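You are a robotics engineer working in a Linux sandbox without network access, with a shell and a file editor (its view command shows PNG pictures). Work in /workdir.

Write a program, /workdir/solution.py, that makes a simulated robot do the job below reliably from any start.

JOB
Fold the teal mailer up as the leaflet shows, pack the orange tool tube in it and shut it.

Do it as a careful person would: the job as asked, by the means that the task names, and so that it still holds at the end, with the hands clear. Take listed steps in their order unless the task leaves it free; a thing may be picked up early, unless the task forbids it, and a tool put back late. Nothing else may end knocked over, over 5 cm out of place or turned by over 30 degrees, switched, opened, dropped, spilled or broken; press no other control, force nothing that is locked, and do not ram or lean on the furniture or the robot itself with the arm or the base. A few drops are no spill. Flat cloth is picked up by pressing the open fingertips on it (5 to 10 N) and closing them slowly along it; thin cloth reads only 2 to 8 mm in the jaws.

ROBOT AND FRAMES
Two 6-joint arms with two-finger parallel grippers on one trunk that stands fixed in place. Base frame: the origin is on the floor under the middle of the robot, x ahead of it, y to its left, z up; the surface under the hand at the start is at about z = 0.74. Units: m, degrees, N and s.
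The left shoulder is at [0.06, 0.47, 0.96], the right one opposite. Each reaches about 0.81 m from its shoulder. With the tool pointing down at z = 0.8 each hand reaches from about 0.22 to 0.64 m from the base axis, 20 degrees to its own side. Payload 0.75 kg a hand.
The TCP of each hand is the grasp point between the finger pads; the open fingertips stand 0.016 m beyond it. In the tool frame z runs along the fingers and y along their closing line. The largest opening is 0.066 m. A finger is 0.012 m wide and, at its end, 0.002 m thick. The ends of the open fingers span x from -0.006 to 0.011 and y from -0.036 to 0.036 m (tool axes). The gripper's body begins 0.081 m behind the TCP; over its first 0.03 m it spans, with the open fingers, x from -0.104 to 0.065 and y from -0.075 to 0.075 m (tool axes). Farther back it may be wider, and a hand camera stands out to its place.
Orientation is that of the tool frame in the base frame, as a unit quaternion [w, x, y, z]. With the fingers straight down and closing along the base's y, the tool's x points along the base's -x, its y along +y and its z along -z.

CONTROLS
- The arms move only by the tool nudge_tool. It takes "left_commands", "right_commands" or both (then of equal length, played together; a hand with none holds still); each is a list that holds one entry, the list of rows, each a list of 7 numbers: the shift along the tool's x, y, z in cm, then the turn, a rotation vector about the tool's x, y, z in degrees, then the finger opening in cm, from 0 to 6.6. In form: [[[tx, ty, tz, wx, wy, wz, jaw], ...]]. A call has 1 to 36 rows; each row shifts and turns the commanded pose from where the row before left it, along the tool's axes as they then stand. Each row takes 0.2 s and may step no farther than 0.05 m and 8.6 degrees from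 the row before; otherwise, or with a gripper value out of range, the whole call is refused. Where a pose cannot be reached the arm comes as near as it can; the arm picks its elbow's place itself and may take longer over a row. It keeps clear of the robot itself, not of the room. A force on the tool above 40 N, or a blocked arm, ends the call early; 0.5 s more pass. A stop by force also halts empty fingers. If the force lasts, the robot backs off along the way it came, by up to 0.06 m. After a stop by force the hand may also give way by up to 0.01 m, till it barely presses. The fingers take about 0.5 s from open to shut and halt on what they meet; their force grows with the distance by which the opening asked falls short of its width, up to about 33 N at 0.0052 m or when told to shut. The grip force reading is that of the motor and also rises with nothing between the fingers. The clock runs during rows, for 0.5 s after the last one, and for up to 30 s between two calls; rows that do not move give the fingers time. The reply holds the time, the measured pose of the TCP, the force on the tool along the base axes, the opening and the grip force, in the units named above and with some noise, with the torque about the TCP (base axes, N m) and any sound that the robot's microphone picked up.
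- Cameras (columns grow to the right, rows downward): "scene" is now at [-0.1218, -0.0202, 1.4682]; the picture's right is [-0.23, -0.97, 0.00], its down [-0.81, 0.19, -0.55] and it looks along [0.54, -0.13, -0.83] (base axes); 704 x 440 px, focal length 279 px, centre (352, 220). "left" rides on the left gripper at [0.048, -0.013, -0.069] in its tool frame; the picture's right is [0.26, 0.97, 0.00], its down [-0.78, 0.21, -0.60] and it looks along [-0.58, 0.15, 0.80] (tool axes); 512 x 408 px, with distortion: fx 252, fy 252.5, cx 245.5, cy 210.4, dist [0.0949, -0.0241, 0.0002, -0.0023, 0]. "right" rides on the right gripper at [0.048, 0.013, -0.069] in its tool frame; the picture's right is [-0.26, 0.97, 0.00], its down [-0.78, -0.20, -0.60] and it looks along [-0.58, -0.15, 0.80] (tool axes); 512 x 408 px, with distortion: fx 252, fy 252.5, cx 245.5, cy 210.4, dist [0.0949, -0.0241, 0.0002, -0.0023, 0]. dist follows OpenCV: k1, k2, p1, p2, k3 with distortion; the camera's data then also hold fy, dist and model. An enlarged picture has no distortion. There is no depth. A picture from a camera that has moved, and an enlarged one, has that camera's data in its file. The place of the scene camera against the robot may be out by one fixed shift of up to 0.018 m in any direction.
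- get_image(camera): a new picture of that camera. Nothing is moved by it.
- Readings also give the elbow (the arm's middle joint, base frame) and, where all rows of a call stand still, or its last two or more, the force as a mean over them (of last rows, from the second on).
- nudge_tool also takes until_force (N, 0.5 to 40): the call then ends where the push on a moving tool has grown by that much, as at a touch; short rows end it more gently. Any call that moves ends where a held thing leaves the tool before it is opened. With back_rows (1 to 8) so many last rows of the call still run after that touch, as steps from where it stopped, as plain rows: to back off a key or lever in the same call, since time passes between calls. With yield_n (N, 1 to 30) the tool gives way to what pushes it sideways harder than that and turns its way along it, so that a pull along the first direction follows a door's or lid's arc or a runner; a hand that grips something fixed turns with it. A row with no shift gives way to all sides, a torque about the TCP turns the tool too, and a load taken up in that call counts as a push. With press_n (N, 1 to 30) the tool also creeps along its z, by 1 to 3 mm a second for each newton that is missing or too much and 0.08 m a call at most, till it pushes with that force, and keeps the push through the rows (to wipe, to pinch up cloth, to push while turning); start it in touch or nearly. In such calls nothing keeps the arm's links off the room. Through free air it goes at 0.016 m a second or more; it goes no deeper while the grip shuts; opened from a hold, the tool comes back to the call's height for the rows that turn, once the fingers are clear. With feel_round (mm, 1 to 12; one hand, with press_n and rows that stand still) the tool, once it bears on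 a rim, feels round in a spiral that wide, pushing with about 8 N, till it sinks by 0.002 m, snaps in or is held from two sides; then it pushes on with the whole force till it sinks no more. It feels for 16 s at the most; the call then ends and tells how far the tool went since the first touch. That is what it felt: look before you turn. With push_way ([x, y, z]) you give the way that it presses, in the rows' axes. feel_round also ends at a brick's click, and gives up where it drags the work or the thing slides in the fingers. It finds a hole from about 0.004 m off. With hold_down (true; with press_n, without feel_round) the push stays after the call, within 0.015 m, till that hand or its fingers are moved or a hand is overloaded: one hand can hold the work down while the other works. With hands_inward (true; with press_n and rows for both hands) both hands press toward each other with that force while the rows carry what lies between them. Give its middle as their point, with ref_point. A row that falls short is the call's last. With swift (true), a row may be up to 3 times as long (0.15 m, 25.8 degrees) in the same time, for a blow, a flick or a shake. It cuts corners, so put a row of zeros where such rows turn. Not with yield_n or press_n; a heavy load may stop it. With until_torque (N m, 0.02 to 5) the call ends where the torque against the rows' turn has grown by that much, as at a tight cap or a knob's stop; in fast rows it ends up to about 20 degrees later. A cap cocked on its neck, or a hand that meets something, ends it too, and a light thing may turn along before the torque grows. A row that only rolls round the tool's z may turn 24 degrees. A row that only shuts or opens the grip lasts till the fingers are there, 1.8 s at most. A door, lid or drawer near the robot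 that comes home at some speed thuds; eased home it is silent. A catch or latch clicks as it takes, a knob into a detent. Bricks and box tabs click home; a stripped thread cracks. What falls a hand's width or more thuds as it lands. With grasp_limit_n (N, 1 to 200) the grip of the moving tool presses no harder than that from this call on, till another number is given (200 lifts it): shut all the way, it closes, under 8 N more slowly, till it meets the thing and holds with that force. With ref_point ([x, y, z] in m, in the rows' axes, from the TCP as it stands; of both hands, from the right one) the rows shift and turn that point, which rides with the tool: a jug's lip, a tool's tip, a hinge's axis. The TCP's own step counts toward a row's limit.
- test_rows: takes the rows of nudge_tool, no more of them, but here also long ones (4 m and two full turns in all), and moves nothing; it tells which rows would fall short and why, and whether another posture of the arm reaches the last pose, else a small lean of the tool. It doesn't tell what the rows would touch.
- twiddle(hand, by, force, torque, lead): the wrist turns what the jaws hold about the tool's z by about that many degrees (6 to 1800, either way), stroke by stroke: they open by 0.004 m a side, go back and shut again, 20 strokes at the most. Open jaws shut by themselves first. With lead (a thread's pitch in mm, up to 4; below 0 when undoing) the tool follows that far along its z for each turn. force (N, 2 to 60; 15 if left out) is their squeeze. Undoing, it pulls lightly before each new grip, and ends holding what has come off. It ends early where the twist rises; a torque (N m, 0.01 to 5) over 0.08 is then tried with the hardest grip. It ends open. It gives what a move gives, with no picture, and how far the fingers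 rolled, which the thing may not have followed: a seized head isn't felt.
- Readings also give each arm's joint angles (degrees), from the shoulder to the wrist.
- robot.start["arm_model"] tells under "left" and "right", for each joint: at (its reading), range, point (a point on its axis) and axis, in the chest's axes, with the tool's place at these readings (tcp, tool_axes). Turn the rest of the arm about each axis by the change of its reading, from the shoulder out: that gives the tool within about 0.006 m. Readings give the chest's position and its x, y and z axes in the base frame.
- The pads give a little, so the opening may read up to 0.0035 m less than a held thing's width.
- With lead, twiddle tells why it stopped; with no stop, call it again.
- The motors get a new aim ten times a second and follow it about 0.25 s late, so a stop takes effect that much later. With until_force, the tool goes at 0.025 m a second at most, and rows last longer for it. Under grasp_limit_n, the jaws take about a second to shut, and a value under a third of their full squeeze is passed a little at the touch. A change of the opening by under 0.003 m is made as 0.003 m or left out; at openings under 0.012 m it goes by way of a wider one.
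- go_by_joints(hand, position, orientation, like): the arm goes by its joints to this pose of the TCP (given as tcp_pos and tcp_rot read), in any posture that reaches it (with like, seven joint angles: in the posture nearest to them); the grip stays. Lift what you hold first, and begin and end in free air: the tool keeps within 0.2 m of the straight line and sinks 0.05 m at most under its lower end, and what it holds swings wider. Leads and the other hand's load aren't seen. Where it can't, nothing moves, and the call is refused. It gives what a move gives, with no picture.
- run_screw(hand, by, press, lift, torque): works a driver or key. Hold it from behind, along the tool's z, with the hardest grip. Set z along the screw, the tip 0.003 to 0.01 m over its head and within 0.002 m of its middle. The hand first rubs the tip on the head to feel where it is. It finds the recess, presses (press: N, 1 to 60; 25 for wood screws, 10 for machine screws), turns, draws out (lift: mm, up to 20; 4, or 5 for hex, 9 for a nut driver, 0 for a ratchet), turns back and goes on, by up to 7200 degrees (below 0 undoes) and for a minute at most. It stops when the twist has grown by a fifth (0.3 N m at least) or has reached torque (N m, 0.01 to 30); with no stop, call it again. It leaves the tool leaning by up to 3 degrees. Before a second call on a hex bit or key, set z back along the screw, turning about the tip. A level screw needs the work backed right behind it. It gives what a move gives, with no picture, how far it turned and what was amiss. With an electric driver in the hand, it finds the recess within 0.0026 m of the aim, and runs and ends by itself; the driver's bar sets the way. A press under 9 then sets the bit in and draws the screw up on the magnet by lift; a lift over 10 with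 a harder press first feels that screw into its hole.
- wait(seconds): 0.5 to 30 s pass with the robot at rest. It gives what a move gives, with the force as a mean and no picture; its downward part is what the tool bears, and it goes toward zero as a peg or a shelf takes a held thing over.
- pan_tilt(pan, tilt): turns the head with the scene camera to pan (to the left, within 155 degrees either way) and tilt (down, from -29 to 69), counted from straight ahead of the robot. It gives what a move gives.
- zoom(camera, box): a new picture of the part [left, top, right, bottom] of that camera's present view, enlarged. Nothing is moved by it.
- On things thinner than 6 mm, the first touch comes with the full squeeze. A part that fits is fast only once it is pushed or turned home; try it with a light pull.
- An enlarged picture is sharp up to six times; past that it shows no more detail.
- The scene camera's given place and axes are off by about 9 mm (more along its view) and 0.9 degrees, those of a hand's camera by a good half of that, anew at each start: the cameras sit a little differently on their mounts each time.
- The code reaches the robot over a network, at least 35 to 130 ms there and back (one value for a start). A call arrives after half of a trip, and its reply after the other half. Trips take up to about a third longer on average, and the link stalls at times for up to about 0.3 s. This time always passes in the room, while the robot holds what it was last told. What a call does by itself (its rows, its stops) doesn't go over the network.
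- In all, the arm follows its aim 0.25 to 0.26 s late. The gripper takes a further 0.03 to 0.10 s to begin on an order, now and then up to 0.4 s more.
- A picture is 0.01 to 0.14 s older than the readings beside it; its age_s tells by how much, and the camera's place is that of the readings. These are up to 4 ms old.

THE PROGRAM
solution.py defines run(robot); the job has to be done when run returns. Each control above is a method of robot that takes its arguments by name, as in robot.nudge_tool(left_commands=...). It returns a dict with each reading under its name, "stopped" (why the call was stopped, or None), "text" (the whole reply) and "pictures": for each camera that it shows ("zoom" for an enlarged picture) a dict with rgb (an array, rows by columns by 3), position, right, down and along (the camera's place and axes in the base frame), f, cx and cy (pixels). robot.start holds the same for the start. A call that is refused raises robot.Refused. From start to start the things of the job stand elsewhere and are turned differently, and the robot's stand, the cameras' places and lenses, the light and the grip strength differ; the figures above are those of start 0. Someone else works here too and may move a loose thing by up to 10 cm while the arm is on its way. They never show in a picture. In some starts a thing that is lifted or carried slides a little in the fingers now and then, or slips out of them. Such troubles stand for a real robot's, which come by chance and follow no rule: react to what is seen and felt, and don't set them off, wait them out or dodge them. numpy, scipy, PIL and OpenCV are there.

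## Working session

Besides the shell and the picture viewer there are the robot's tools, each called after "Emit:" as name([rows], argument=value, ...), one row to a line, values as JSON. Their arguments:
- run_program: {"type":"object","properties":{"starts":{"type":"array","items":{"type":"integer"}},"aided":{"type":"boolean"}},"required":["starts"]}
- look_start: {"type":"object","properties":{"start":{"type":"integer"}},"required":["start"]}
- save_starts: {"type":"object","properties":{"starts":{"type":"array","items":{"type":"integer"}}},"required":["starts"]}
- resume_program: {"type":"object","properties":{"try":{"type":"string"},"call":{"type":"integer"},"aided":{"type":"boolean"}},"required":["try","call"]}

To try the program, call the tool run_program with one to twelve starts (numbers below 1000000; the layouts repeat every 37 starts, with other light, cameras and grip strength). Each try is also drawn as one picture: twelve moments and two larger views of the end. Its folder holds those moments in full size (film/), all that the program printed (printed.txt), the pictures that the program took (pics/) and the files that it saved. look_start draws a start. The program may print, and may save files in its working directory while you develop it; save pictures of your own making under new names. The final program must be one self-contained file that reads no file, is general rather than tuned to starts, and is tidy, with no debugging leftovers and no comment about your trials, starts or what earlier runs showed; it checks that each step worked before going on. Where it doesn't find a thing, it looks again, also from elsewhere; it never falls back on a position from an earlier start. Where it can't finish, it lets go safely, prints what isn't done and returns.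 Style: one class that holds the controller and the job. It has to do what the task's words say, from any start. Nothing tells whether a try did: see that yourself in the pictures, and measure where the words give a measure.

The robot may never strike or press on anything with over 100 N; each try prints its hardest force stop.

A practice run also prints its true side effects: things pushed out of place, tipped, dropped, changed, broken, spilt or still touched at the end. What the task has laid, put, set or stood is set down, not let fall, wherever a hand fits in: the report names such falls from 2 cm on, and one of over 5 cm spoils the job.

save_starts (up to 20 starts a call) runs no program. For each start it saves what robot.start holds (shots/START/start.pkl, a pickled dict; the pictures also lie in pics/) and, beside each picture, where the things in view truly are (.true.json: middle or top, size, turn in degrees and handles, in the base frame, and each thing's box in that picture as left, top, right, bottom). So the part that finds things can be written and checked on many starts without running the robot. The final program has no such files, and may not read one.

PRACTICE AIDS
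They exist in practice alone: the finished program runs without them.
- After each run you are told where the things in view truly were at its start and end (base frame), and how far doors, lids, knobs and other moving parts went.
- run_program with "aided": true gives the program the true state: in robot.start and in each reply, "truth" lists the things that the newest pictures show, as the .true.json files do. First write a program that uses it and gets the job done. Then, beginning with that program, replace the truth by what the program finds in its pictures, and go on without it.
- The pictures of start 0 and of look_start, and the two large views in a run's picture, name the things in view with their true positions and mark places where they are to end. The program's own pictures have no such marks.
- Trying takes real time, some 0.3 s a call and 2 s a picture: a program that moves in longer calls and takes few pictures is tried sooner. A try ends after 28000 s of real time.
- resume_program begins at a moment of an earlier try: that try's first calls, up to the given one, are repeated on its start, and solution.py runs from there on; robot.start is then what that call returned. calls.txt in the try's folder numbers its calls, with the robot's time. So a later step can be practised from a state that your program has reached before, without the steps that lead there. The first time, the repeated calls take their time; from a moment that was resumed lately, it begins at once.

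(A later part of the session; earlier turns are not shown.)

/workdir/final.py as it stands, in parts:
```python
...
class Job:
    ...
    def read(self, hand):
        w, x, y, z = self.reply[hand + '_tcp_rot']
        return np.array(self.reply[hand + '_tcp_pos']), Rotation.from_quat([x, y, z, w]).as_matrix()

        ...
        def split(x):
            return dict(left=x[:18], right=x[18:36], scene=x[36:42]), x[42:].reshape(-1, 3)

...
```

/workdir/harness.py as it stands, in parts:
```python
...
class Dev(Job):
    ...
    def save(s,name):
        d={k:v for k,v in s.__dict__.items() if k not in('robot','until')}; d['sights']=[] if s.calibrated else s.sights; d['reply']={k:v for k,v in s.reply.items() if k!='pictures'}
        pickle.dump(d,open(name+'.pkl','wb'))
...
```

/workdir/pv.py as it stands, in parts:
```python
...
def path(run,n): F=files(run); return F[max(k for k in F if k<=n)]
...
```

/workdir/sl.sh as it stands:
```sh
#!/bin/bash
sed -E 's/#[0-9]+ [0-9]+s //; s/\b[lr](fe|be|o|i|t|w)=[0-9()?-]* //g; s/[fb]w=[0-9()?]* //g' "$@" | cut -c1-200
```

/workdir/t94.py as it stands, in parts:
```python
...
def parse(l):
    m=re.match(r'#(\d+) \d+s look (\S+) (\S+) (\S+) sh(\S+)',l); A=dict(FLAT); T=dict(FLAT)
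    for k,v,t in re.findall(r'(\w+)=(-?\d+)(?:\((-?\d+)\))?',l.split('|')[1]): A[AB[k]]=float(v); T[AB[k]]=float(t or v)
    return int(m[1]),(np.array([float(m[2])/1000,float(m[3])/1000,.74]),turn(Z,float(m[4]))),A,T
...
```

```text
truly, parts that move: teal mailer right outer wall turns from 90 (shut) to 0 (open) degrees: -0 at the start, -0.1 to 90.5 on the way, 89.5 at the end; teal mailer right wall top turns from 90 (shut) to 0 (open) degrees: 0 at the start, -0.3 to 99.3 on the way, 93.5 at the end; teal mailer right front ear turns from 90 (shut) to 0 (open) degrees: -0 at the start, -45.4 to 172 on the way, 89.5 at the end; teal mailer right inner wall turns from 90 (shut) to 0 (open) degrees: 0 at the start, -1.2 to 109.1 on the way, 85.7 at the end; teal mailer left front ear turns from 90 (shut) to 0 (open) degrees: -0 at the start, -45.4 to 172 on the way, 89.5 at the end; teal mailer right back ear turns from 90 (shut) to 0 (open) degrees: 0 at the start, -36 to 172 on the way, 89.5 at the end; teal mailer front wall turns from 90 (shut) to 0 (open) degrees: 0 at the start, 0 to 152.6 on the way, 89.3 at the end; teal mailer back wall turns from 90 (shut) to 0 (open) degrees: -0 at the start, -0 to 150.1 on the way, 91.1 at the end
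While trying to pack the tube: the tube is not in the jaws
The mailer is folded, packed and shut.

start 193: the program ran to its end; ended at 1046 s after 575 calls; force stops 0; side effects: none; picture: runs/101_start193/film.png
truly, at the start (base frame, m): teal mailer middle [0.317, -0.044, 0.741], turned -118.0 degrees; orange tool tube middle [0.542, 0.089, 0.753], turned -12.0 degrees; teal mailer inside top [0.32, -0.046, 0.743], turned -118.0 degrees; teal mailer right back ear middle [0.336, -0.184, 0.741], turned to 0.0 degrees (shut 90.0, open 0.0); teal mailer back wall middle [0.39, -0.083, 0.741], turned to -0.0 degrees (shut 90.0, open 0.0); teal mailer right outer wall middle [0.261, -0.15, 0.741], turned to -0.0 degrees (shut 90.0, open 0.0); teal mailer right wall top middle [0.247, -0.177, 0.741], turned to 0.0 degrees (shut 90.0, open 0.0); teal mailer right lid wing middle [0.417, -0.211, 0.741], turned to 0.0 degrees (shut 90.0, open 0.0); teal mailer right inner wall middle [0.234, -0.203, 0.741], turned to 0.0 degrees (shut 90.0, open 0.0); teal mailer left front ear middle [0.298, 0.095, 0.741], turned to -0.0 degrees (shut 90.0, open 0.0); teal mailer lid middle [0.463, -0.12, 0.741], turned to -0.0 degrees (shut 90.0, open 0.0); teal mailer front wall middle [0.244, -0.006, 0.741], turned to 0.0 degrees (shut 90.0, open 0.0); teal mailer left inner wall middle [0.4, 0.115, 0.741], turned to 0.0 degrees (shut 90.0, open 0.0); teal mailer left wall top middle [0.386, 0.089, 0.741], turned to 0.0 degrees (shut 90.0, open 0.0); teal mailer left outer wall middle [0.372, 0.062, 0.741], turned to -0.0 degrees (shut 90.0, open 0.0); teal mailer left back ear middle [0.442, 0.02, 0.741], turned to 0.0 degrees (shut 90.0, open 0.0)
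truly, at the end (base frame, m): teal mailer middle [0.386, 0.021, 0.741], turned -90.0 degrees; teal mailer inside top [0.39, 0.021, 0.743], turned -90.0 degrees; teal mailer left wall top middle [0.386, 0.112, 0.794], turned to 93.6 degrees (shut 90.0, open 0.0); teal mailer left back ear middle [0.418, 0.111, 0.766], turned to 89.5 degrees (shut 90.0, open 0.0); teal mailer left outer wall middle [0.386, 0.115, 0.768], turned to 89.5 degrees (shut 90.0, open 0.0); teal mailer left inner wall middle [0.386, 0.108, 0.768], turned to 85.7 degrees (shut 90.0, open 0.0); teal mailer left lid wing middle [0.387, 0.101, 0.773], turned to 97.8 degrees (shut 90.0, open 0.0); teal mailer left front ear middle [0.354, 0.112, 0.767], turned to 89.5 degrees (shut 90.0, open 0.0); teal mailer right wall top middle [0.386, -0.069, 0.794], turned to 92.9 degrees (shut 90.0, open 0.0); yellow hose plug middle [0.424, -0.439, 0.747], turned 0.0 degrees; teal mailer right outer wall middle [0.386, -0.072, 0.768], turned to 89.5 degrees (shut 90.0, open 0.0); blue hose plug middle [0.379, -0.444, 0.747], turned 0.0 degrees; teal mailer right lid wing middle [0.386, -0.058, 0.773], turned to 98.3 degrees (shut 90.0, open 0.0); teal mailer right inner wall middle [0.386, -0.065, 0.768], turned to 86.4 degrees (shut 90.0, open 0.0); teal mailer lid middle [0.387, 0.021, 0.792], turned to 91.4 degrees (shut 90.0, open 0.0); pin block middle [0.428, 0.585, 0.752], turned -90.0 degrees
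truly, parts that move: teal mailer right back ear turns from 90 (shut) to 0 (open) degrees: 0 at the start, -34.2 to 172 on the way, 89.5 at the end; teal mailer back wall turns from 90 (shut) to 0 (open) degrees: -0 at the start, -0 to 149.6 on the way, 90.9 at the end; teal mailer right outer wall turns from 90 (shut) to 0 (open) degrees: -0 at the start, -0 to 90.5 on the way, 89.5 at the end; teal mailer right wall top turns from 90 (shut) to 0 (open) degrees: 0 at the start, -0.5 to 99.3 on the way, 92.9 at the end; teal mailer right lid wing turns from 90 (shut) to 0 (open) degrees: 0 at the start, -1.8 to 172 on the way, 98.3 at the end; teal mailer right inner wall turns from 90 (shut) to 0 (open) degrees: 0 at the start, -1.5 to 106.2 on the way, 86.4 at the end; teal mailer left front ear turns from 90 (shut) to 0 (open) degrees: -0 at the start, -53.8 to 172 on the way, 89.5 at the end; teal mailer lid turns from 90 (shut) to 0 (open) degrees: -0 at the start, -6.8 to 91.5 on the way, 91.4 at the end
The mailer is folded, packed and shut.

start 194: the program ran to its end; ended at 974 s after 538 calls; force stops 0; side effects: none; picture: runs/101_start194/film.png
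truly, at the start (base frame, m): teal mailer middle [0.313, 0.0, 0.741], turned -81.0 degrees; orange tool tube middle [0.516, 0.224, 0.753], turned -32.0 degrees; teal mailer inside top [0.317, 0.001, 0.743], turned -81.0 degrees; teal mailer front wall middle [0.231, -0.013, 0.741], turned to 0.0 degrees (shut 90.0, open 0.0); teal mailer right outer wall middle [0.331, -0.118, 0.741], turned to -0.0 degrees (shut 90.0, open 0.0); teal mailer right front ear middle [0.25, -0.126, 0.741], turned to -0.0 degrees (shut 90.0, open 0.0); teal mailer right wall top middle [0.336, -0.148, 0.741], turned to 0.0 degrees (shut 90.0, open 0.0); teal mailer back wall middle [0.395, 0.013, 0.741], turned to -0.0 degrees (shut 90.0, open 0.0); teal mailer right back ear middle [0.411, -0.1, 0.741], turned to 0.0 degrees (shut 90.0, open 0.0); teal mailer right inner wall middle [0.341, -0.177, 0.741], turned to 0.0 degrees (shut 90.0, open 0.0); teal mailer left front ear middle [0.214, 0.101, 0.741], turned to -0.0 degrees (shut 90.0, open 0.0); teal mailer left outer wall middle [0.294, 0.119, 0.741], turned to -0.0 degrees (shut 90.0, open 0.0); teal mailer left back ear middle [0.376, 0.126, 0.741], turned to 0.0 degrees (shut 90.0, open 0.0); teal mailer left wall top middle [0.289, 0.148, 0.741], turned to 0.0 degrees (shut 90.0, open 0.0); teal mailer lid middle [0.475, 0.026, 0.741], turned to -0.0 degrees (shut 90.0, open 0.0); teal mailer right lid wing middle [0.492, -0.074, 0.741], turned to 0.0 degrees (shut 90.0, open 0.0)
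truly, at the end (base frame, m): teal mailer middle [0.398, 0.033, 0.741], turned -87.0 degrees; teal mailer inside top [0.402, 0.033, 0.743], turned -87.0 degrees; teal mailer left wall top middle [0.393, 0.123, 0.794], turned to 93.0 degrees (shut 90.0, open 0.0); teal mailer left back ear middle [0.424, 0.125, 0.766], turned to 89.5 degrees (shut 90.0, open 0.0); teal mailer left outer wall middle [0.393, 0.127, 0.768], turned to 89.5 degrees (shut 90.0, open 0.0); yellow hose plug middle [0.425, -0.339, 0.747], turned 0.0 degrees; teal mailer left lid wing middle [0.394, 0.112, 0.773], turned to 98.2 degrees (shut 90.0, open 0.0); teal mailer left inner wall middle [0.393, 0.119, 0.768], turned to 86.2 degrees (shut 90.0, open 0.0); teal mailer left front ear middle [0.361, 0.122, 0.767], turned to 89.5 degrees (shut 90.0, open 0.0); blue hose plug middle [0.38, -0.344, 0.747], turned 0.0 degrees; red hose plug middle [0.335, -0.319, 0.747], turned 0.0 degrees; teal mailer right wall top middle [0.402, -0.057, 0.794], turned to 92.8 degrees (shut 90.0, open 0.0); teal mailer lid middle [0.398, 0.033, 0.792], turned to 91.3 degrees (shut 90.0, open 0.0); teal mailer back wall middle [0.454, 0.036, 0.768], turned to 91.0 degrees (shut 90.0, open 0.0); teal mailer right back ear middle [0.434, -0.055, 0.766], turned to 89.5 degrees (shut 90.0, open 0.0); teal mailer right outer wall middle [0.403, -0.06, 0.768], turned to 89.5 degrees (shut 90.0, open 0.0)
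truly, parts that move: teal mailer front wall turns from 90 (shut) to 0 (open) degrees: 0 at the start, 0 to 152.9 on the way, 89.4 at the end; teal mailer right outer wall turns from 90 (shut) to 0 (open) degrees: -0 at the start, -0.1 to 90.5 on the way, 89.5 at the end; teal mailer right front ear turns from 90 (shut) to 0 (open) degrees: -0 at the start, -46.5 to 172 on the way, 89.5 at the end; teal mailer right wall top turns from 90 (shut) to 0 (open) degrees: 0 at the start, -0.3 to 99.4 on the way, 92.8 at the end; teal mailer back wall turns from 90 (shut) to 0 (open) degrees: -0 at the start, -0 to 150.5 on the way, 91 at the end; teal mailer right back ear turns from 90 (shut) to 0 (open) degrees: 0 at the start, -37.4 to 172 on the way, 89.5 at the end; teal mailer right inner wall turns from 90 (shut) to 0 (open) degrees: 0 at the start, 0 to 112.8 on the way, 86.5 at the end; teal mailer left front ear turns from 90 (shut) to 0 (open) degrees: -0 at the start, -46.5 to 172 on the way, 89.5 at the end
The mailer is folded, packed and shut.

start 195: the program ran to its end; ended at 966 s after 542 calls; force stops 0; side effects: none; picture: runs/101_start195/film.png
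truly, at the start (base frame, m): teal mailer middle [0.321, -0.136, 0.742], turned -56.0 degrees; orange tool tube middle [0.473, 0.027, 0.756], turned 171.0 degrees; teal mailer inside top [0.324, -0.134, 0.743], turned -56.0 degrees; teal mailer left lid wing middle [0.401, 0.041, 0.741], turned to 0.0 degrees (shut 90.0, open 0.0); teal mailer left back ear middle [0.324, 0.005, 0.742], turned to 0.0 degrees (shut 90.0, open 0.0); teal mailer left wall top middle [0.237, -0.012, 0.742], turned to -0.0 degrees (shut 90.0, open 0.0); teal mailer left outer wall middle [0.253, -0.037, 0.742], turned to 0.0 degrees (shut 90.0, open 0.0); teal mailer left inner wall middle [0.22, 0.012, 0.742], turned to -0.0 degrees (shut 90.0, open 0.0); teal mailer lid middle [0.457, -0.044, 0.741], turned to -0.0 degrees (shut 90.0, open 0.0); teal mailer back wall middle [0.39, -0.089, 0.742], turned to -0.0 degrees (shut 90.0, open 0.0); teal mailer right outer wall middle [0.388, -0.235, 0.742], turned to -0.0 degrees (shut 90.0, open 0.0); teal mailer right front ear middle [0.318, -0.277, 0.742], turned to -0.0 degrees (shut 90.0, open 0.0); teal mailer right wall top middle [0.405, -0.26, 0.742], turned to -0.0 degrees (shut 90.0, open 0.0); teal mailer right inner wall middle [0.421, -0.284, 0.742], turned to -0.0 degrees (shut 90.0, open 0.0); teal mailer tuck flap middle [0.521, 0.0, 0.741], turned to 0.0 degrees (shut 90.0, open 0.0); teal mailer right back ear middle [0.453, -0.185, 0.742], turned to -0.0 degrees (shut 90.0, open 0.0)
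truly, at the end (base frame, m): teal mailer middle [0.396, -0.001, 0.741], turned -88.0 degrees; orange tool tube middle [0.389, -0.003, 0.756], turned 93.0 degrees; teal mailer inside top [0.4, -0.001, 0.743], turned -88.0 degrees; pin block middle [0.428, 0.485, 0.752], turned -90.0 degrees; leaflet middle [0.723, -0.257, 0.873], turned -97.0 degrees; teal mailer left wall top middle [0.393, 0.089, 0.794], turned to 92.7 degrees (shut 90.0, open 0.0); teal mailer right wall top middle [0.399, -0.091, 0.794], turned to 92.5 degrees (shut 90.0, open 0.0); teal mailer left back ear middle [0.424, 0.09, 0.766], turned to 89.5 degrees (shut 90.0, open 0.0); teal mailer left outer wall middle [0.393, 0.093, 0.768], turned to 89.5 degrees (shut 90.0, open 0.0); teal mailer left inner wall middle [0.393, 0.085, 0.768], turned to 86.5 degrees (shut 90.0, open 0.0); teal mailer left lid wing middle [0.393, 0.078, 0.773], turned to 98.2 degrees (shut 90.0, open 0.0); teal mailer right outer wall middle [0.399, -0.094, 0.768], turned to 89.5 degrees (shut 90.0, open 0.0); teal mailer right lid wing middle [0.399, -0.08, 0.773], turned to 98.1 degrees (shut 90.0, open 0.0); teal mailer right inner wall middle [0.399, -0.087, 0.768], turned to 86.7 degrees (shut 90.0, open 0.0); teal mailer left front ear middle [0.361, 0.088, 0.767], turned to 89.5 degrees (shut 90.0, open 0.0); teal mailer right front ear middle [0.367, -0.092, 0.767], turned to 89.5 degrees (shut 90.0, open 0.0)
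truly, parts that move: teal mailer left lid wing turns from 90 (shut) to 0 (open) degrees: 0 at the start, -4.2 to 172 on the way, 98.2 at the end; teal mailer left back ear turns from 90 (shut) to 0 (open) degrees: 0 at the start, -28 to 172 on the way, 89.5 at the end; teal mailer left wall top turns from 90 (shut) to 0 (open) degrees: -0 at the start, -0.4 to 98.6 on the way, 92.7 at the end; teal mailer left outer wall turns from 90 (shut) to 0 (open) degrees: 0 at the start, -0.1 to 90.5 on the way, 89.5 at the end; teal mailer left inner wall turns from 90 (shut) to 0 (open) degrees: -0 at the start, -1.4 to 113 on the way, 86.5 at the end; teal mailer lid turns from 90 (shut) to 0 (open) degrees: -0 at the start, -4.6 to 91.2 on the way, 91.2 at the end; teal mailer back wall turns from 90 (shut) to 0 (open) degrees: -0 at the start, -0 to 148.1 on the way, 91.1 at the end; teal mailer right outer wall turns from 90 (shut) to 0 (open) degrees: -0 at the start, -0 to 90.5 on the way, 89.5 at the end
The mailer is folded, packed and shut.

start 196: the program ran to its end; ended at 1012 s after 569 calls; force stops 0; side effects: none; picture: runs/101_start196/film.png
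truly, at the start (base frame, m): teal mailer middle [0.333, -0.007, 0.741], turned -76.0 degrees; orange tool tube middle [0.479, 0.183, 0.753], turned 11.0 degrees; teal mailer inside top [0.337, -0.006, 0.743], turned -76.0 degrees; teal mailer left inner wall middle [0.289, 0.167, 0.741], turned to 0.0 degrees (shut 90.0, open 0.0); teal mailer left back ear middle [0.384, 0.124, 0.741], turned to 0.0 degrees (shut 90.0, open 0.0); teal mailer left wall top middle [0.296, 0.138, 0.741], turned to 0.0 degrees (shut 90.0, open 0.0); teal mailer left outer wall middle [0.304, 0.109, 0.741], turned to -0.0 degrees (shut 90.0, open 0.0); teal mailer left lid wing middle [0.469, 0.132, 0.741], turned to 0.0 degrees (shut 90.0, open 0.0); teal mailer left front ear middle [0.226, 0.084, 0.741], turned to -0.0 degrees (shut 90.0, open 0.0); teal mailer back wall middle [0.414, 0.014, 0.741], turned to -0.0 degrees (shut 90.0, open 0.0); teal mailer front wall middle [0.253, -0.028, 0.741], turned to 0.0 degrees (shut 90.0, open 0.0); teal mailer right front ear middle [0.283, -0.138, 0.741], turned to -0.0 degrees (shut 90.0, open 0.0); teal mailer lid middle [0.493, 0.034, 0.741], turned to -0.0 degrees (shut 90.0, open 0.0); teal mailer right outer wall middle [0.363, -0.123, 0.741], turned to -0.0 degrees (shut 90.0, open 0.0); teal mailer right wall top middle [0.37, -0.152, 0.741], turned to 0.0 degrees (shut 90.0, open 0.0); teal mailer right inner wall middle [0.378, -0.181, 0.741], turned to 0.0 degrees (shut 90.0, open 0.0)
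truly, at the end (base frame, m): teal mailer middle [0.396, 0.005, 0.741], turned -85.0 degrees; teal mailer inside top [0.4, 0.005, 0.743], turned -85.0 degrees; yellow hose plug middle [0.424, -0.389, 0.747], turned 0.0 degrees; teal mailer right wall top middle [0.404, -0.085, 0.794], turned to 92.9 degrees (shut 90.0, open 0.0); teal mailer left wall top middle [0.389, 0.095, 0.794], turned to 92.6 degrees (shut 90.0, open 0.0); blue hose plug middle [0.379, -0.394, 0.747], turned 0.0 degrees; teal mailer left back ear middle [0.42, 0.097, 0.766], turned to 89.5 degrees (shut 90.0, open 0.0); teal mailer left outer wall middle [0.389, 0.098, 0.768], turned to 89.5 degrees (shut 90.0, open 0.0); teal mailer right outer wall middle [0.404, -0.088, 0.768], turned to 89.5 degrees (shut 90.0, open 0.0); red hose plug middle [0.334, -0.369, 0.747], turned 0.0 degrees; teal mailer right lid wing middle [0.403, -0.074, 0.773], turned to 98.3 degrees (shut 90.0, open 0.0); teal mailer right inner wall middle [0.404, -0.081, 0.768], turned to 86.3 degrees (shut 90.0, open 0.0); teal mailer left inner wall middle [0.389, 0.091, 0.768], turned to 86.6 degrees (shut 90.0, open 0.0); teal mailer left lid wing middle [0.39, 0.084, 0.773], turned to 98.2 degrees (shut 90.0, open 0.0); teal mailer right front ear middle [0.372, -0.088, 0.767], turned to 89.5 degrees (shut 90.0, open 0.0); teal mailer left front ear middle [0.357, 0.092, 0.767], turned to 89.5 degrees (shut 90.0, open 0.0)
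truly, parts that move: teal mailer left inner wall turns from 90 (shut) to 0 (open) degrees: 0 at the start, -0.2 to 111 on the way, 86.6 at the end; teal mailer left back ear turns from 90 (shut) to 0 (open) degrees: 0 at the start, -33.8 to 172 on the way, 89.5 at the end; teal mailer left wall top turns from 90 (shut) to 0 (open) degrees: 0 at the start, -0.3 to 97.6 on the way, 92.6 at the end; teal mailer left outer wall turns from 90 (shut) to 0 (open) degrees: -0 at the start, -0.1 to 90.6 on the way, 89.5 at the end; teal mailer left lid wing turns from 90 (shut) to 0 (open) degrees: 0 at the start, -4.8 to 172 on the way, 98.2 at the end; teal mailer left front ear turns from 90 (shut) to 0 (open) degrees: -0 at the start, -52.8 to 172 on the way, 89.5 at the end; teal mailer back wall turns from 90 (shut) to 0 (open) degrees: -0 at the start, -0 to 149.5 on the way, 91.1 at the end; teal mailer front wall turns from 90 (shut) to 0 (open) degrees: 0 at the start, 0 to 154.8 on the way, 89.3 at the end
The mailer is folded, packed and shut.
```

```bash
cd /workdir && python3 - <<'E'
import glob,os
from PIL import Image,ImageDraw
ds=sorted(glob.glob('runs/101_start*')); W,H=300,188; C=6; M=Image.new('RGB',(W*C,H*4))
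for i,d in enumerate(ds):
    f=sorted(glob.glob(d+'/pics/*_zoom.png'),key=lambda p:int(os.path.basename(p).split('_')[0]))
    for j,p in enumerate((f[-6],f[-1])):
        im=Image.open(p).convert('RGB').resize((W,H)); ImageDraw.Draw(im).text((3,3),d[5:],fill='red'); M.paste(im,(W*(i%C),H*(j+2*(i//C))))
M.save('m.png')
E
```

```text
(no output)
```

View /workdir/m.png

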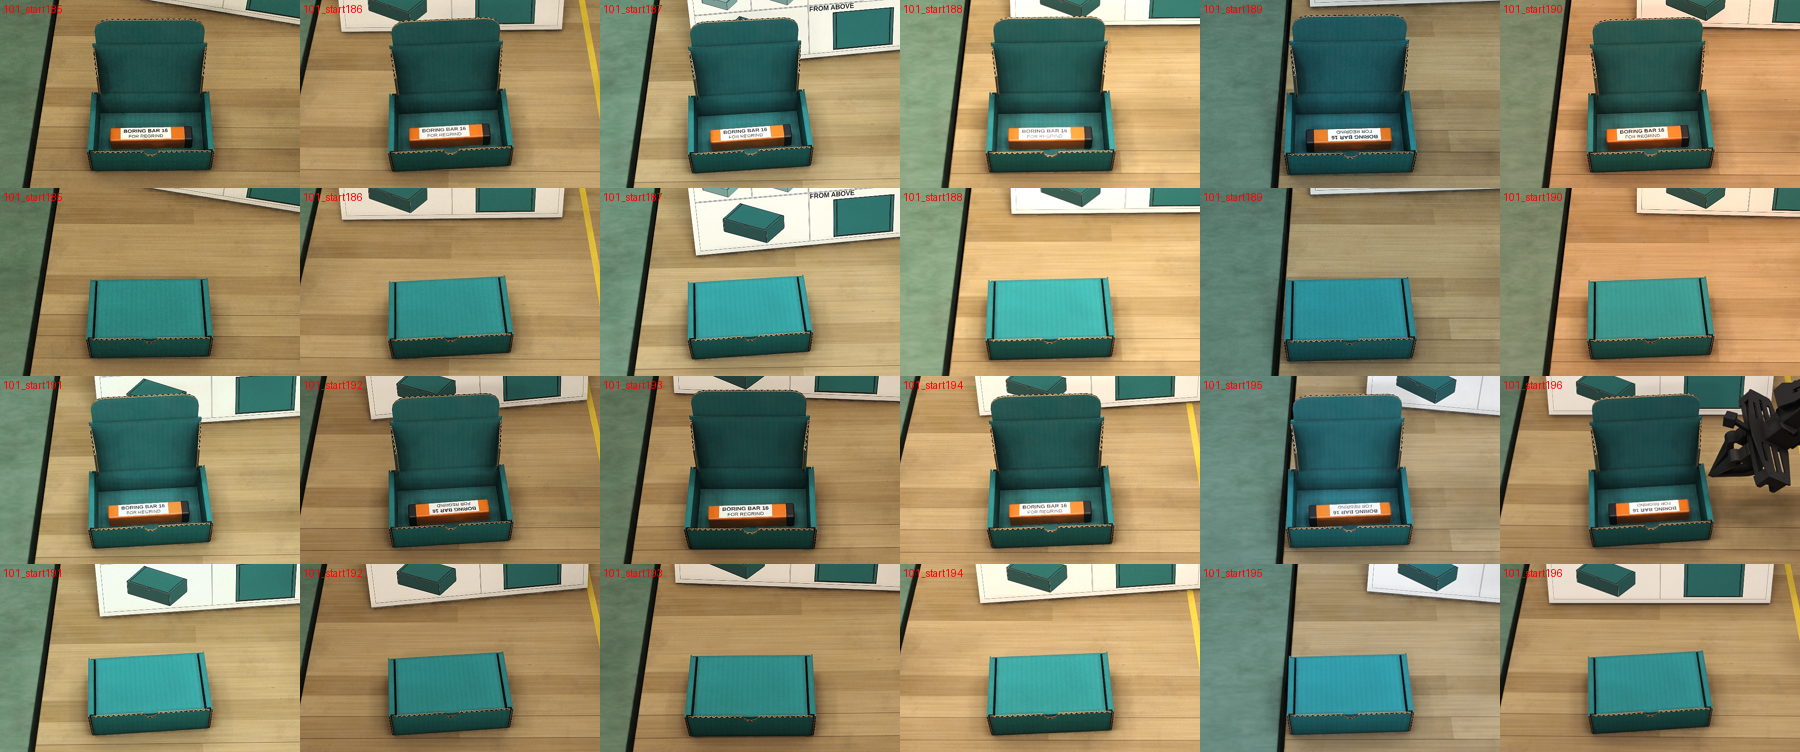

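```bash
cd /workdir; cmp final.py solution.py && grep -n "#" solution.py | cut -c1-190; grep -n "open(\|pickle\|truth\|print(\|import " solution.py; python3 - <<'E'
import ast,re
s=open('/workdir/solution.py').read(); t=ast.parse(s)
names=[n.name for n in ast.walk(t) if isinstance(n,ast.FunctionDef)]+[x.id for n in t.body if isinstance(n,ast.Assign) for g in n.targets for x in ast.walk(g) if isinstance(x,ast.Name)]
print('unused:',[n for n in set(names) if len(re.findall(r'\b'+n+r'\b',s))<2])
for f in ast.walk(t):
    if isinstance(f,ast.FunctionDef):
        st={x.id for x in ast.walk(f) if isinstance(x,ast.Name) and isinstance(x.ctx,ast.Store)}|{a.arg for a in f.args.args}; ld={x.id for x in ast.walk(f) if isinstance(x,ast.Name) and isinstance(x.ctx,ast.Load)}
        if st-ld-{'_','self'}: print(f.name,st-ld-{'_','self'})
print([n.name for n in t.body if isinstance(n,ast.ClassDef)])
E
```

```text
19:TIP = np.array([0.0047, 0, 0.016])           # middle of the fingertips, tool frame
20:SERVO = np.array([130, 220, 250, 35, 125, 10.])   # joint stiffness, N m / rad
24:UPRIGHT = np.array([0, 0.5, 1.3, 0, 20, 0])       # picks the posture with the wrist bent downward
188:    tint = np.maximum(green - red - np.maximum(green - blue, 0) * np.clip((high - 55) / 30, 0, 1), 0)      # deep shade is short of blue
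189:    grey = (high - low < 0.2 * high + 5) & (high < 150) & (2 * green - red - blue < 0.1 * high + 10)      # not the dull green bench
318:    for _ in range(1 + (max(angles.values()) > 30)):      # what stands up looks different from place to place
334:    return end if np.ptp(steps) < 4 and end > 62 else min(end, 50)      # a tuck flap that is in the box shows no lower edge
377:# Places (mm above the table) and leans from which the left hand's camera looks at the flat blank.
381:# How far an arm's joint readings, its foot and its camera's mount may be off; then the same for the scene camera.
385:BENDS = 16, 8, -90      # a wrist that is nearly straight has to spin for small moves, so ways that keep it bent come first
386:LEANINGS = (90, 20, 90), (110, 32, 90), (90, 8, 90), (130, 40, 110), (55, 30, 90)      # of a hand that slides the mailer
387:FLOOR_HOLD = (-12, 30, 3), (125, 22, 75)      # place and lean of a hand in the box that leaves the far side to the other one
400:        self.end = 1      # -1 mirrors the waypoints from the back of the mailer to its front
403:        self.overfold = dict(back=149, front=150)      # how far each end wall is pressed over
404:        self.stands = dict(back=0, front=0)            # the most upright that it has stood by itself
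405:        self.doubted = np.zeros(3)                     # where the tube last seemed to have left its place
406:        self.holder = None                             # the hand that holds the mailer down
410:    # ------------------------------------------------------------------ arms
552:            elif 'left the tool' in stop:      # card that springs off a finger counts as a lost hold: go on from there
621:    # ------------------------------------------------------ the mailer's frame
638:    # ---------------------------------------------------------------- seeing
822:        for margin in (0.12, 0.22):      # a wider view is exposed differently
854:    # --------------------------------------------------- holding and sliding
906:                if attempt == 0 and self.jaw[hand] == 0 and self.width(hand) > 22:      # the tube is set down first
933:            if nearest > 0.206 and self.within_reach(hand, way, bend):      # the gripper's rail stays off the robot's deck
939:        early = np.sign(start[0] - x)      # turn it where it is farthest from the leaflet
959:        lead = np.zeros(3)      # the arms are soft, so they have to aim beyond the place
974:        light = {h: (*self.stay(h)[1:3], -9 * Z * (h == self.holder)) for h in hands}      # a finger that presses hard digs in
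992:        give, r = self.where(hand, finger)[1] - hinge[1] - length, length - 1.5      # the whole mailer gives a little
998:    # ------------------------------------------------------ the end walls
1012:        if end == 'back':      # the lid is off the table now, so there is room to come away from the robot's deck
1016:        self.overfold[end] += 4      # in case that it has to be done again
1068:        def reached():      # the card's middle lies 5.8 mm under the fingertips' middle
1077:        v, force = (22, 9) if wall == 'front wall' else (-10, 13)      # the front wall has a notch in its middle
1085:        # From a steep wall the mailer would shoot away under one finger, so the other hand follows with a light grip.
1148:    # ----------------------------------------------------- the side walls
1221:            v = 96 - width / 2      # the tabs rub on the floor; leaning the jaws outward lifts the inner wall off it
1232:    # ------------------------------------------------------------ the tube
1241:            self.doubted = place      # if it is found here again, the hand has only hidden a part of it
1303:    # ------------------------------------------------------------- the lid
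1407:    # ------------------------------------------------------------- the job
7:from collections import Counter
8:from itertools import product
10:import cv2
11:import numpy as np
12:from scipy.ndimage import map_coordinates
13:from scipy.optimize import least_squares
14:from scipy.spatial.transform import Rotation
914:                print(f'While backing off: {trouble}')
1484:                print(f'While trying to {name}: {trouble}')
1505:        print('The mailer is folded, packed and shut.')
1507:        print(f'Giving up: {trouble}. Not done: {", ".join(job.undone())}.')
unused: ['run', '__init__']
['Job']
```

```bash
cd /workdir && grep -h -A3 " seated" runs/0[6-9]*/log.txt 2>/dev/null | python3 -c "
import sys,re,collections
C=collections.Counter()
for l in sys.stdin:
    if ' seated' in l:
        C[tuple(re.findall(r'\b[lr][ti]=\d+',l))[:4]]+=1
print(C.most_common(12))"; grep -h "lt=8[789]\b\|rt=8[789]\b\|lt=[0-9]*(8[89])\|rt=[0-9]*(8[89])" runs/0[7-9]*/log.txt | grep -v " roll\| pinch\| lean" | cut -c1-210 | head -12
```

```text
[(('li=86', 'lt=95'), 25), (('li=86', 'lt=93', 'ri=86', 'rt=95'), 11), (('li=86', 'lt=94'), 10), (('li=86', 'lt=93', 'ri=86', 'rt=94'), 7), (('li=86', 'lt=94', 'ri=86', 'rt=95'), 7), (('li=85', 'lt=94', 'ri=86', 'rt=95'), 4), (('li=86', 'lt=93', 'ri=87', 'rt=94'), 3), (('li=87', 'lt=92', 'ri=86', 'rt=94'), 3), (('li=93', 'lt=86', 'ri=86', 'rt=95'), 3), (('li=87', 'lt=94'), 3), (('li=88', 'lt=92'), 2), (('li=88', 'lt=93'), 1)]
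#681 1087s look 393 23 2 sh0.95 n298 M[-4 -3 -1] -0 t0 | fw=89 bw=89 t=4(1) lfe=91(90) lbe=92(90) lo=90 lt=92(93) li=87 lw=99 rfe=91? rbe=92? ro=89 rt=88(94) ri=84? rw=99
#594 902s seated -14.0 89.6 58.8 | bw=89 fw=89 lbe=90 lfe=90 li=86 lo=90 lt=93 rbe=90 rfe=90 ri=92 ro=90 rt=89 | M[-2  0  0] -0 t0 rerr[ 1 -2  3]
#599 912s look 390 -11 0 sh0.92 n280 M[-3 -1  0] -0 t0 | fw=88? bw=89? lfe=90? lbe=91? lo=89? lt=92? li=87? rfe=90 rbe=80(90) ro=89 rt=92(89) ri=90
#603 922s look 390 -11 -0 sh0.91 n266 M[-3 -1  0] 0 t0 | fw=88 bw=90 lfe=90? lbe=91 lo=89? lt=92 li=87? rfe=90 rbe=91 ro=89 rt=92(89) ri=87(91)
#607 927s lid held 68.9 -14.2 166.4 2.2 | bw=89 lbe=90 li=86 lo=90 lt=93 rbe=90 ri=91 ro=90 rt=89 t=3 | M[-1 -1  5] 0 t5
#614 938s wing  | bw=89 lbe=90 lfe=90 li=86 lo=90 lt=93 lw=74 rbe=90 ri=91 rt=89 t=4 | M[-1 -2  6] 0 t5 lerr[-1 -2  3]
#618 942s wing  | bw=89 fw=89 lbe=90 lfe=90 li=86 lo=90 lt=93 lw=135 l=3 rbe=90 rt=89 t=4 | M[-1 -2  7] 0 t6 lerr[-5 -5  2]
#626 957s look 390 -12 1 sh0.87 n278 M[-3 -1  0] -0 t0 | fw=88 bw=89? lfe=90? lbe=91? lo=90? lt=62? li=56? lw=99 rfe=90 rbe=91 ro=89 rt=92(89) ri=87(91)
#630 965s look 390 -12 1 sh0.88 n270 M[-3 -1 -1] -0 t0 | fw=89 bw=89 lfe=90 lbe=91 lo=90 lt=92 li=87 lw=99 rfe=90? rbe=91 ro=89? rt=92(89) ri=87?
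#634 970s lid held 67.9 -16.0 166.6 2.2 | bw=89 lbe=90 li=86 lo=90 lt=93 lw=98 rbe=90 ri=91 ro=90 rt=89 t=4 | M[-2 -2  5] -0 t4
#641 982s wing  | bw=89 fw=90 lbe=90 lt=93 lw=98 rbe=90 rfe=90 ri=91 ro=90 rt=89 rw=75 t=4 | M[-3  0  5] -1 t5 rerr[-1  2  4]
#645 986s wing  | bw=90 fw=90 lbe=90 lt=93 lw=98 rbe=90 rfe=90 ri=91 ro=90 rt=88 rw=138 t=4 | M[-3  0  7] -1 t6 rerr[-4  6  3]
```

```bash
cd /workdir && for f in $(grep -l "seated.*\(li=9[0-9] lo=[0-9]* lt=8\|ri=9[0-9] ro=[0-9]* rt=8\)" runs/0[6-9]*/log.txt); do echo $f; grep "pinch \|shear\|open \| seated\|STEP.* side\|heard" $f | sed -E 's/\b[lr](fe|be|o|w)=[0-9()?-]* //g; s/[fb]w=[0-9()?]* //g; s/M\[.*\] -?[0-9]+ t[0-9]+//' | cut -c1-140; done | head -50
```

```text
runs/060_start9/log.txt
#453 724s STEP fold the left side 
#477 762s STEP fold the left side 
#516 820s pinch -26.4 85.7 23.1 18.2 | li=77 lt=87 |  lerr[ 0 -4  4] rerr[-2 -3  2]
#518 822s pinch -26.4 87.0 24.1 15.9 | li=88 lt=80 |  lerr[ 0 -3  3] rerr[-2 -3  2]
#520 823s pinch -26.1 88.9 24.9 12.0 | li=103 lt=71 |  rerr[-2 -4  2]
#522 825s shear -26.2 88.9 17.9 12.5 | li=104 lt=71 |  rerr[-3 -3  1]
#525 829s open  | li=104 lt=70 |  rerr[-3 -3  1]
#527 832s seated -16.3 89.2 56.9 | li=63 lt=56 |  rerr[-3 -3  1]
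#533 842s STEP fold the left side 
#556 873s pinch -25.7 87.7 21.4 8.8 | li=111 lt=69 |  rerr[-2 -4  1]
#558 875s shear -26.2 88.3 12.9 9.6 | li=99 lt=81 |  rerr[-2 -3  1] heard: click, click
#561 879s open  | li=97 lt=82 |  rerr[-2 -3  1]
#563 882s seated -15.9 88.2 58.0 | li=92 lt=89 |  rerr[-2 -3  1]
#569 892s STEP fold the right side 
#609 953s pinch -26.4 87.1 22.2 19.2 | li=92 lt=88 ri=74 rt=89 |  lerr[-2  4  1] rerr[0 3 3]
#611 956s pinch -26.9 89.3 23.6 15.1 | li=92 lt=88 ri=92 rt=77 |  lerr[-2  3  1]
#613 957s pinch -26.5 89.8 24.0 13.8 | li=92 lt=88 ri=98 rt=74 |  lerr[-2  4  1]
#615 959s shear -27.1 90.7 20.2 13.8 | li=92 lt=88 ri=99 rt=73 |  lerr[-3  3  1]
#618 963s open  | li=92 lt=88 ri=57 rt=56 |  lerr[-3  3  1]
#620 965s seated -16.6 88.2 58.5 | li=92 lt=88 ri=67 rt=54 |  lerr[-3  3  1]
#626 976s STEP fold the right side 
#650 1009s pinch -26.6 89.1 19.1 9.1 | li=92 lt=88 ri=110 rt=70 |  lerr[0 4 1]
#652 1011s shear -28.2 89.4 12.1 9.6 | li=92 lt=88 ri=100 rt=80 |  lerr[-1  4  1] heard: click, click
#655 1015s open  | li=92 lt=88 ri=97 rt=82 |  lerr[-1  4  1]
#657 1018s seated -16.0 87.3 58.1 | li=92 lt=88 ri=86 rt=95 |  lerr[-1  4  1]
runs/063_start7/log.txt
#564 897s STEP fold the left side 
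#603 954s pinch -24.9 88.8 21.3 8.6 | li=110 lt=70 |  rerr[-1 -6  1]
#605 956s shear -27.7 90.1 8.5 9.7 | li=105 lt=75 |  lerr[-2  0 -6] rerr[-1 -5  1]
#608 960s open  | li=104 lt=75 |  rerr[-2 -5  1]
#610 962s seated -15.9 86.9 57.2 | li=94 lt=85 |  rerr[-2 -4  1] heard: click, click
#616 972s STEP fold the right side 
#655 1032s pinch -25.6 85.7 24.2 17.6 | li=92 lt=87 ri=78 rt=86 |  lerr[-1  5  1] rerr[0 4 5]
#657 1035s pinch -25.3 89.1 25.6 9.4 | li=92 lt=87 ri=109 rt=70 |  lerr[-1  5  1] rerr[1 1 5]
#659 1037s shear -29.2 92.4 7.3 9.4 | li=93 lt=87 ri=97 rt=83 |  lerr[-2  4  1] rerr[-3 -2 -9] heard: click, click
#662 1040s open  | li=93 lt=87 ri=96 rt=83 |  lerr[-2  4  1]
#664 1043s seated -15.2 88.1 56.1 | li=93 lt=87 ri=86 rt=95 |  lerr[-2  4  1]
runs/067_start10/log.txt
#423 648s STEP bring the back wall upright for the left side 
#442 684s STEP fold the left side 
#481 744s pinch -27.9 87.2 22.9 10.9 | li=106 lt=70 |  lerr[-2 -3  3] rerr[ 1 -5  1]
#486 749s pinch -26.0 90.3 22.6 9.0 | li=108 lt=72 |  rerr[-1 -4  1]
#488 751s shear -26.7 90.6 9.3 9.6 | li=99 lt=82 |  lerr[-1  1 -6] rerr[-1 -4  1] heard: click, click
#491 755s open  | li=98 lt=82 |  rerr[-1 -4  1]
#493 757s seated -14.4 89.3 58.1 | li=93 lt=88 |  rerr[-1 -4  1]
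#499 767s STEP fold the right side 
#538 828s pinch -24.5 85.3 24.0 19.5 | li=93 lt=87 ri=68 rt=93 |  rerr[1 5 4]
#543 833s pinch -23.5 89.7 24.0 8.7 | li=93 lt=86 ri=108 rt=73 |  rerr[2 0 4]
#545 835s shear -28.7 90.6 8.1 9.9 | li=93 lt=86 ri=97 rt=83 |  rerr[-3 -1 -7] heard: click, click
```

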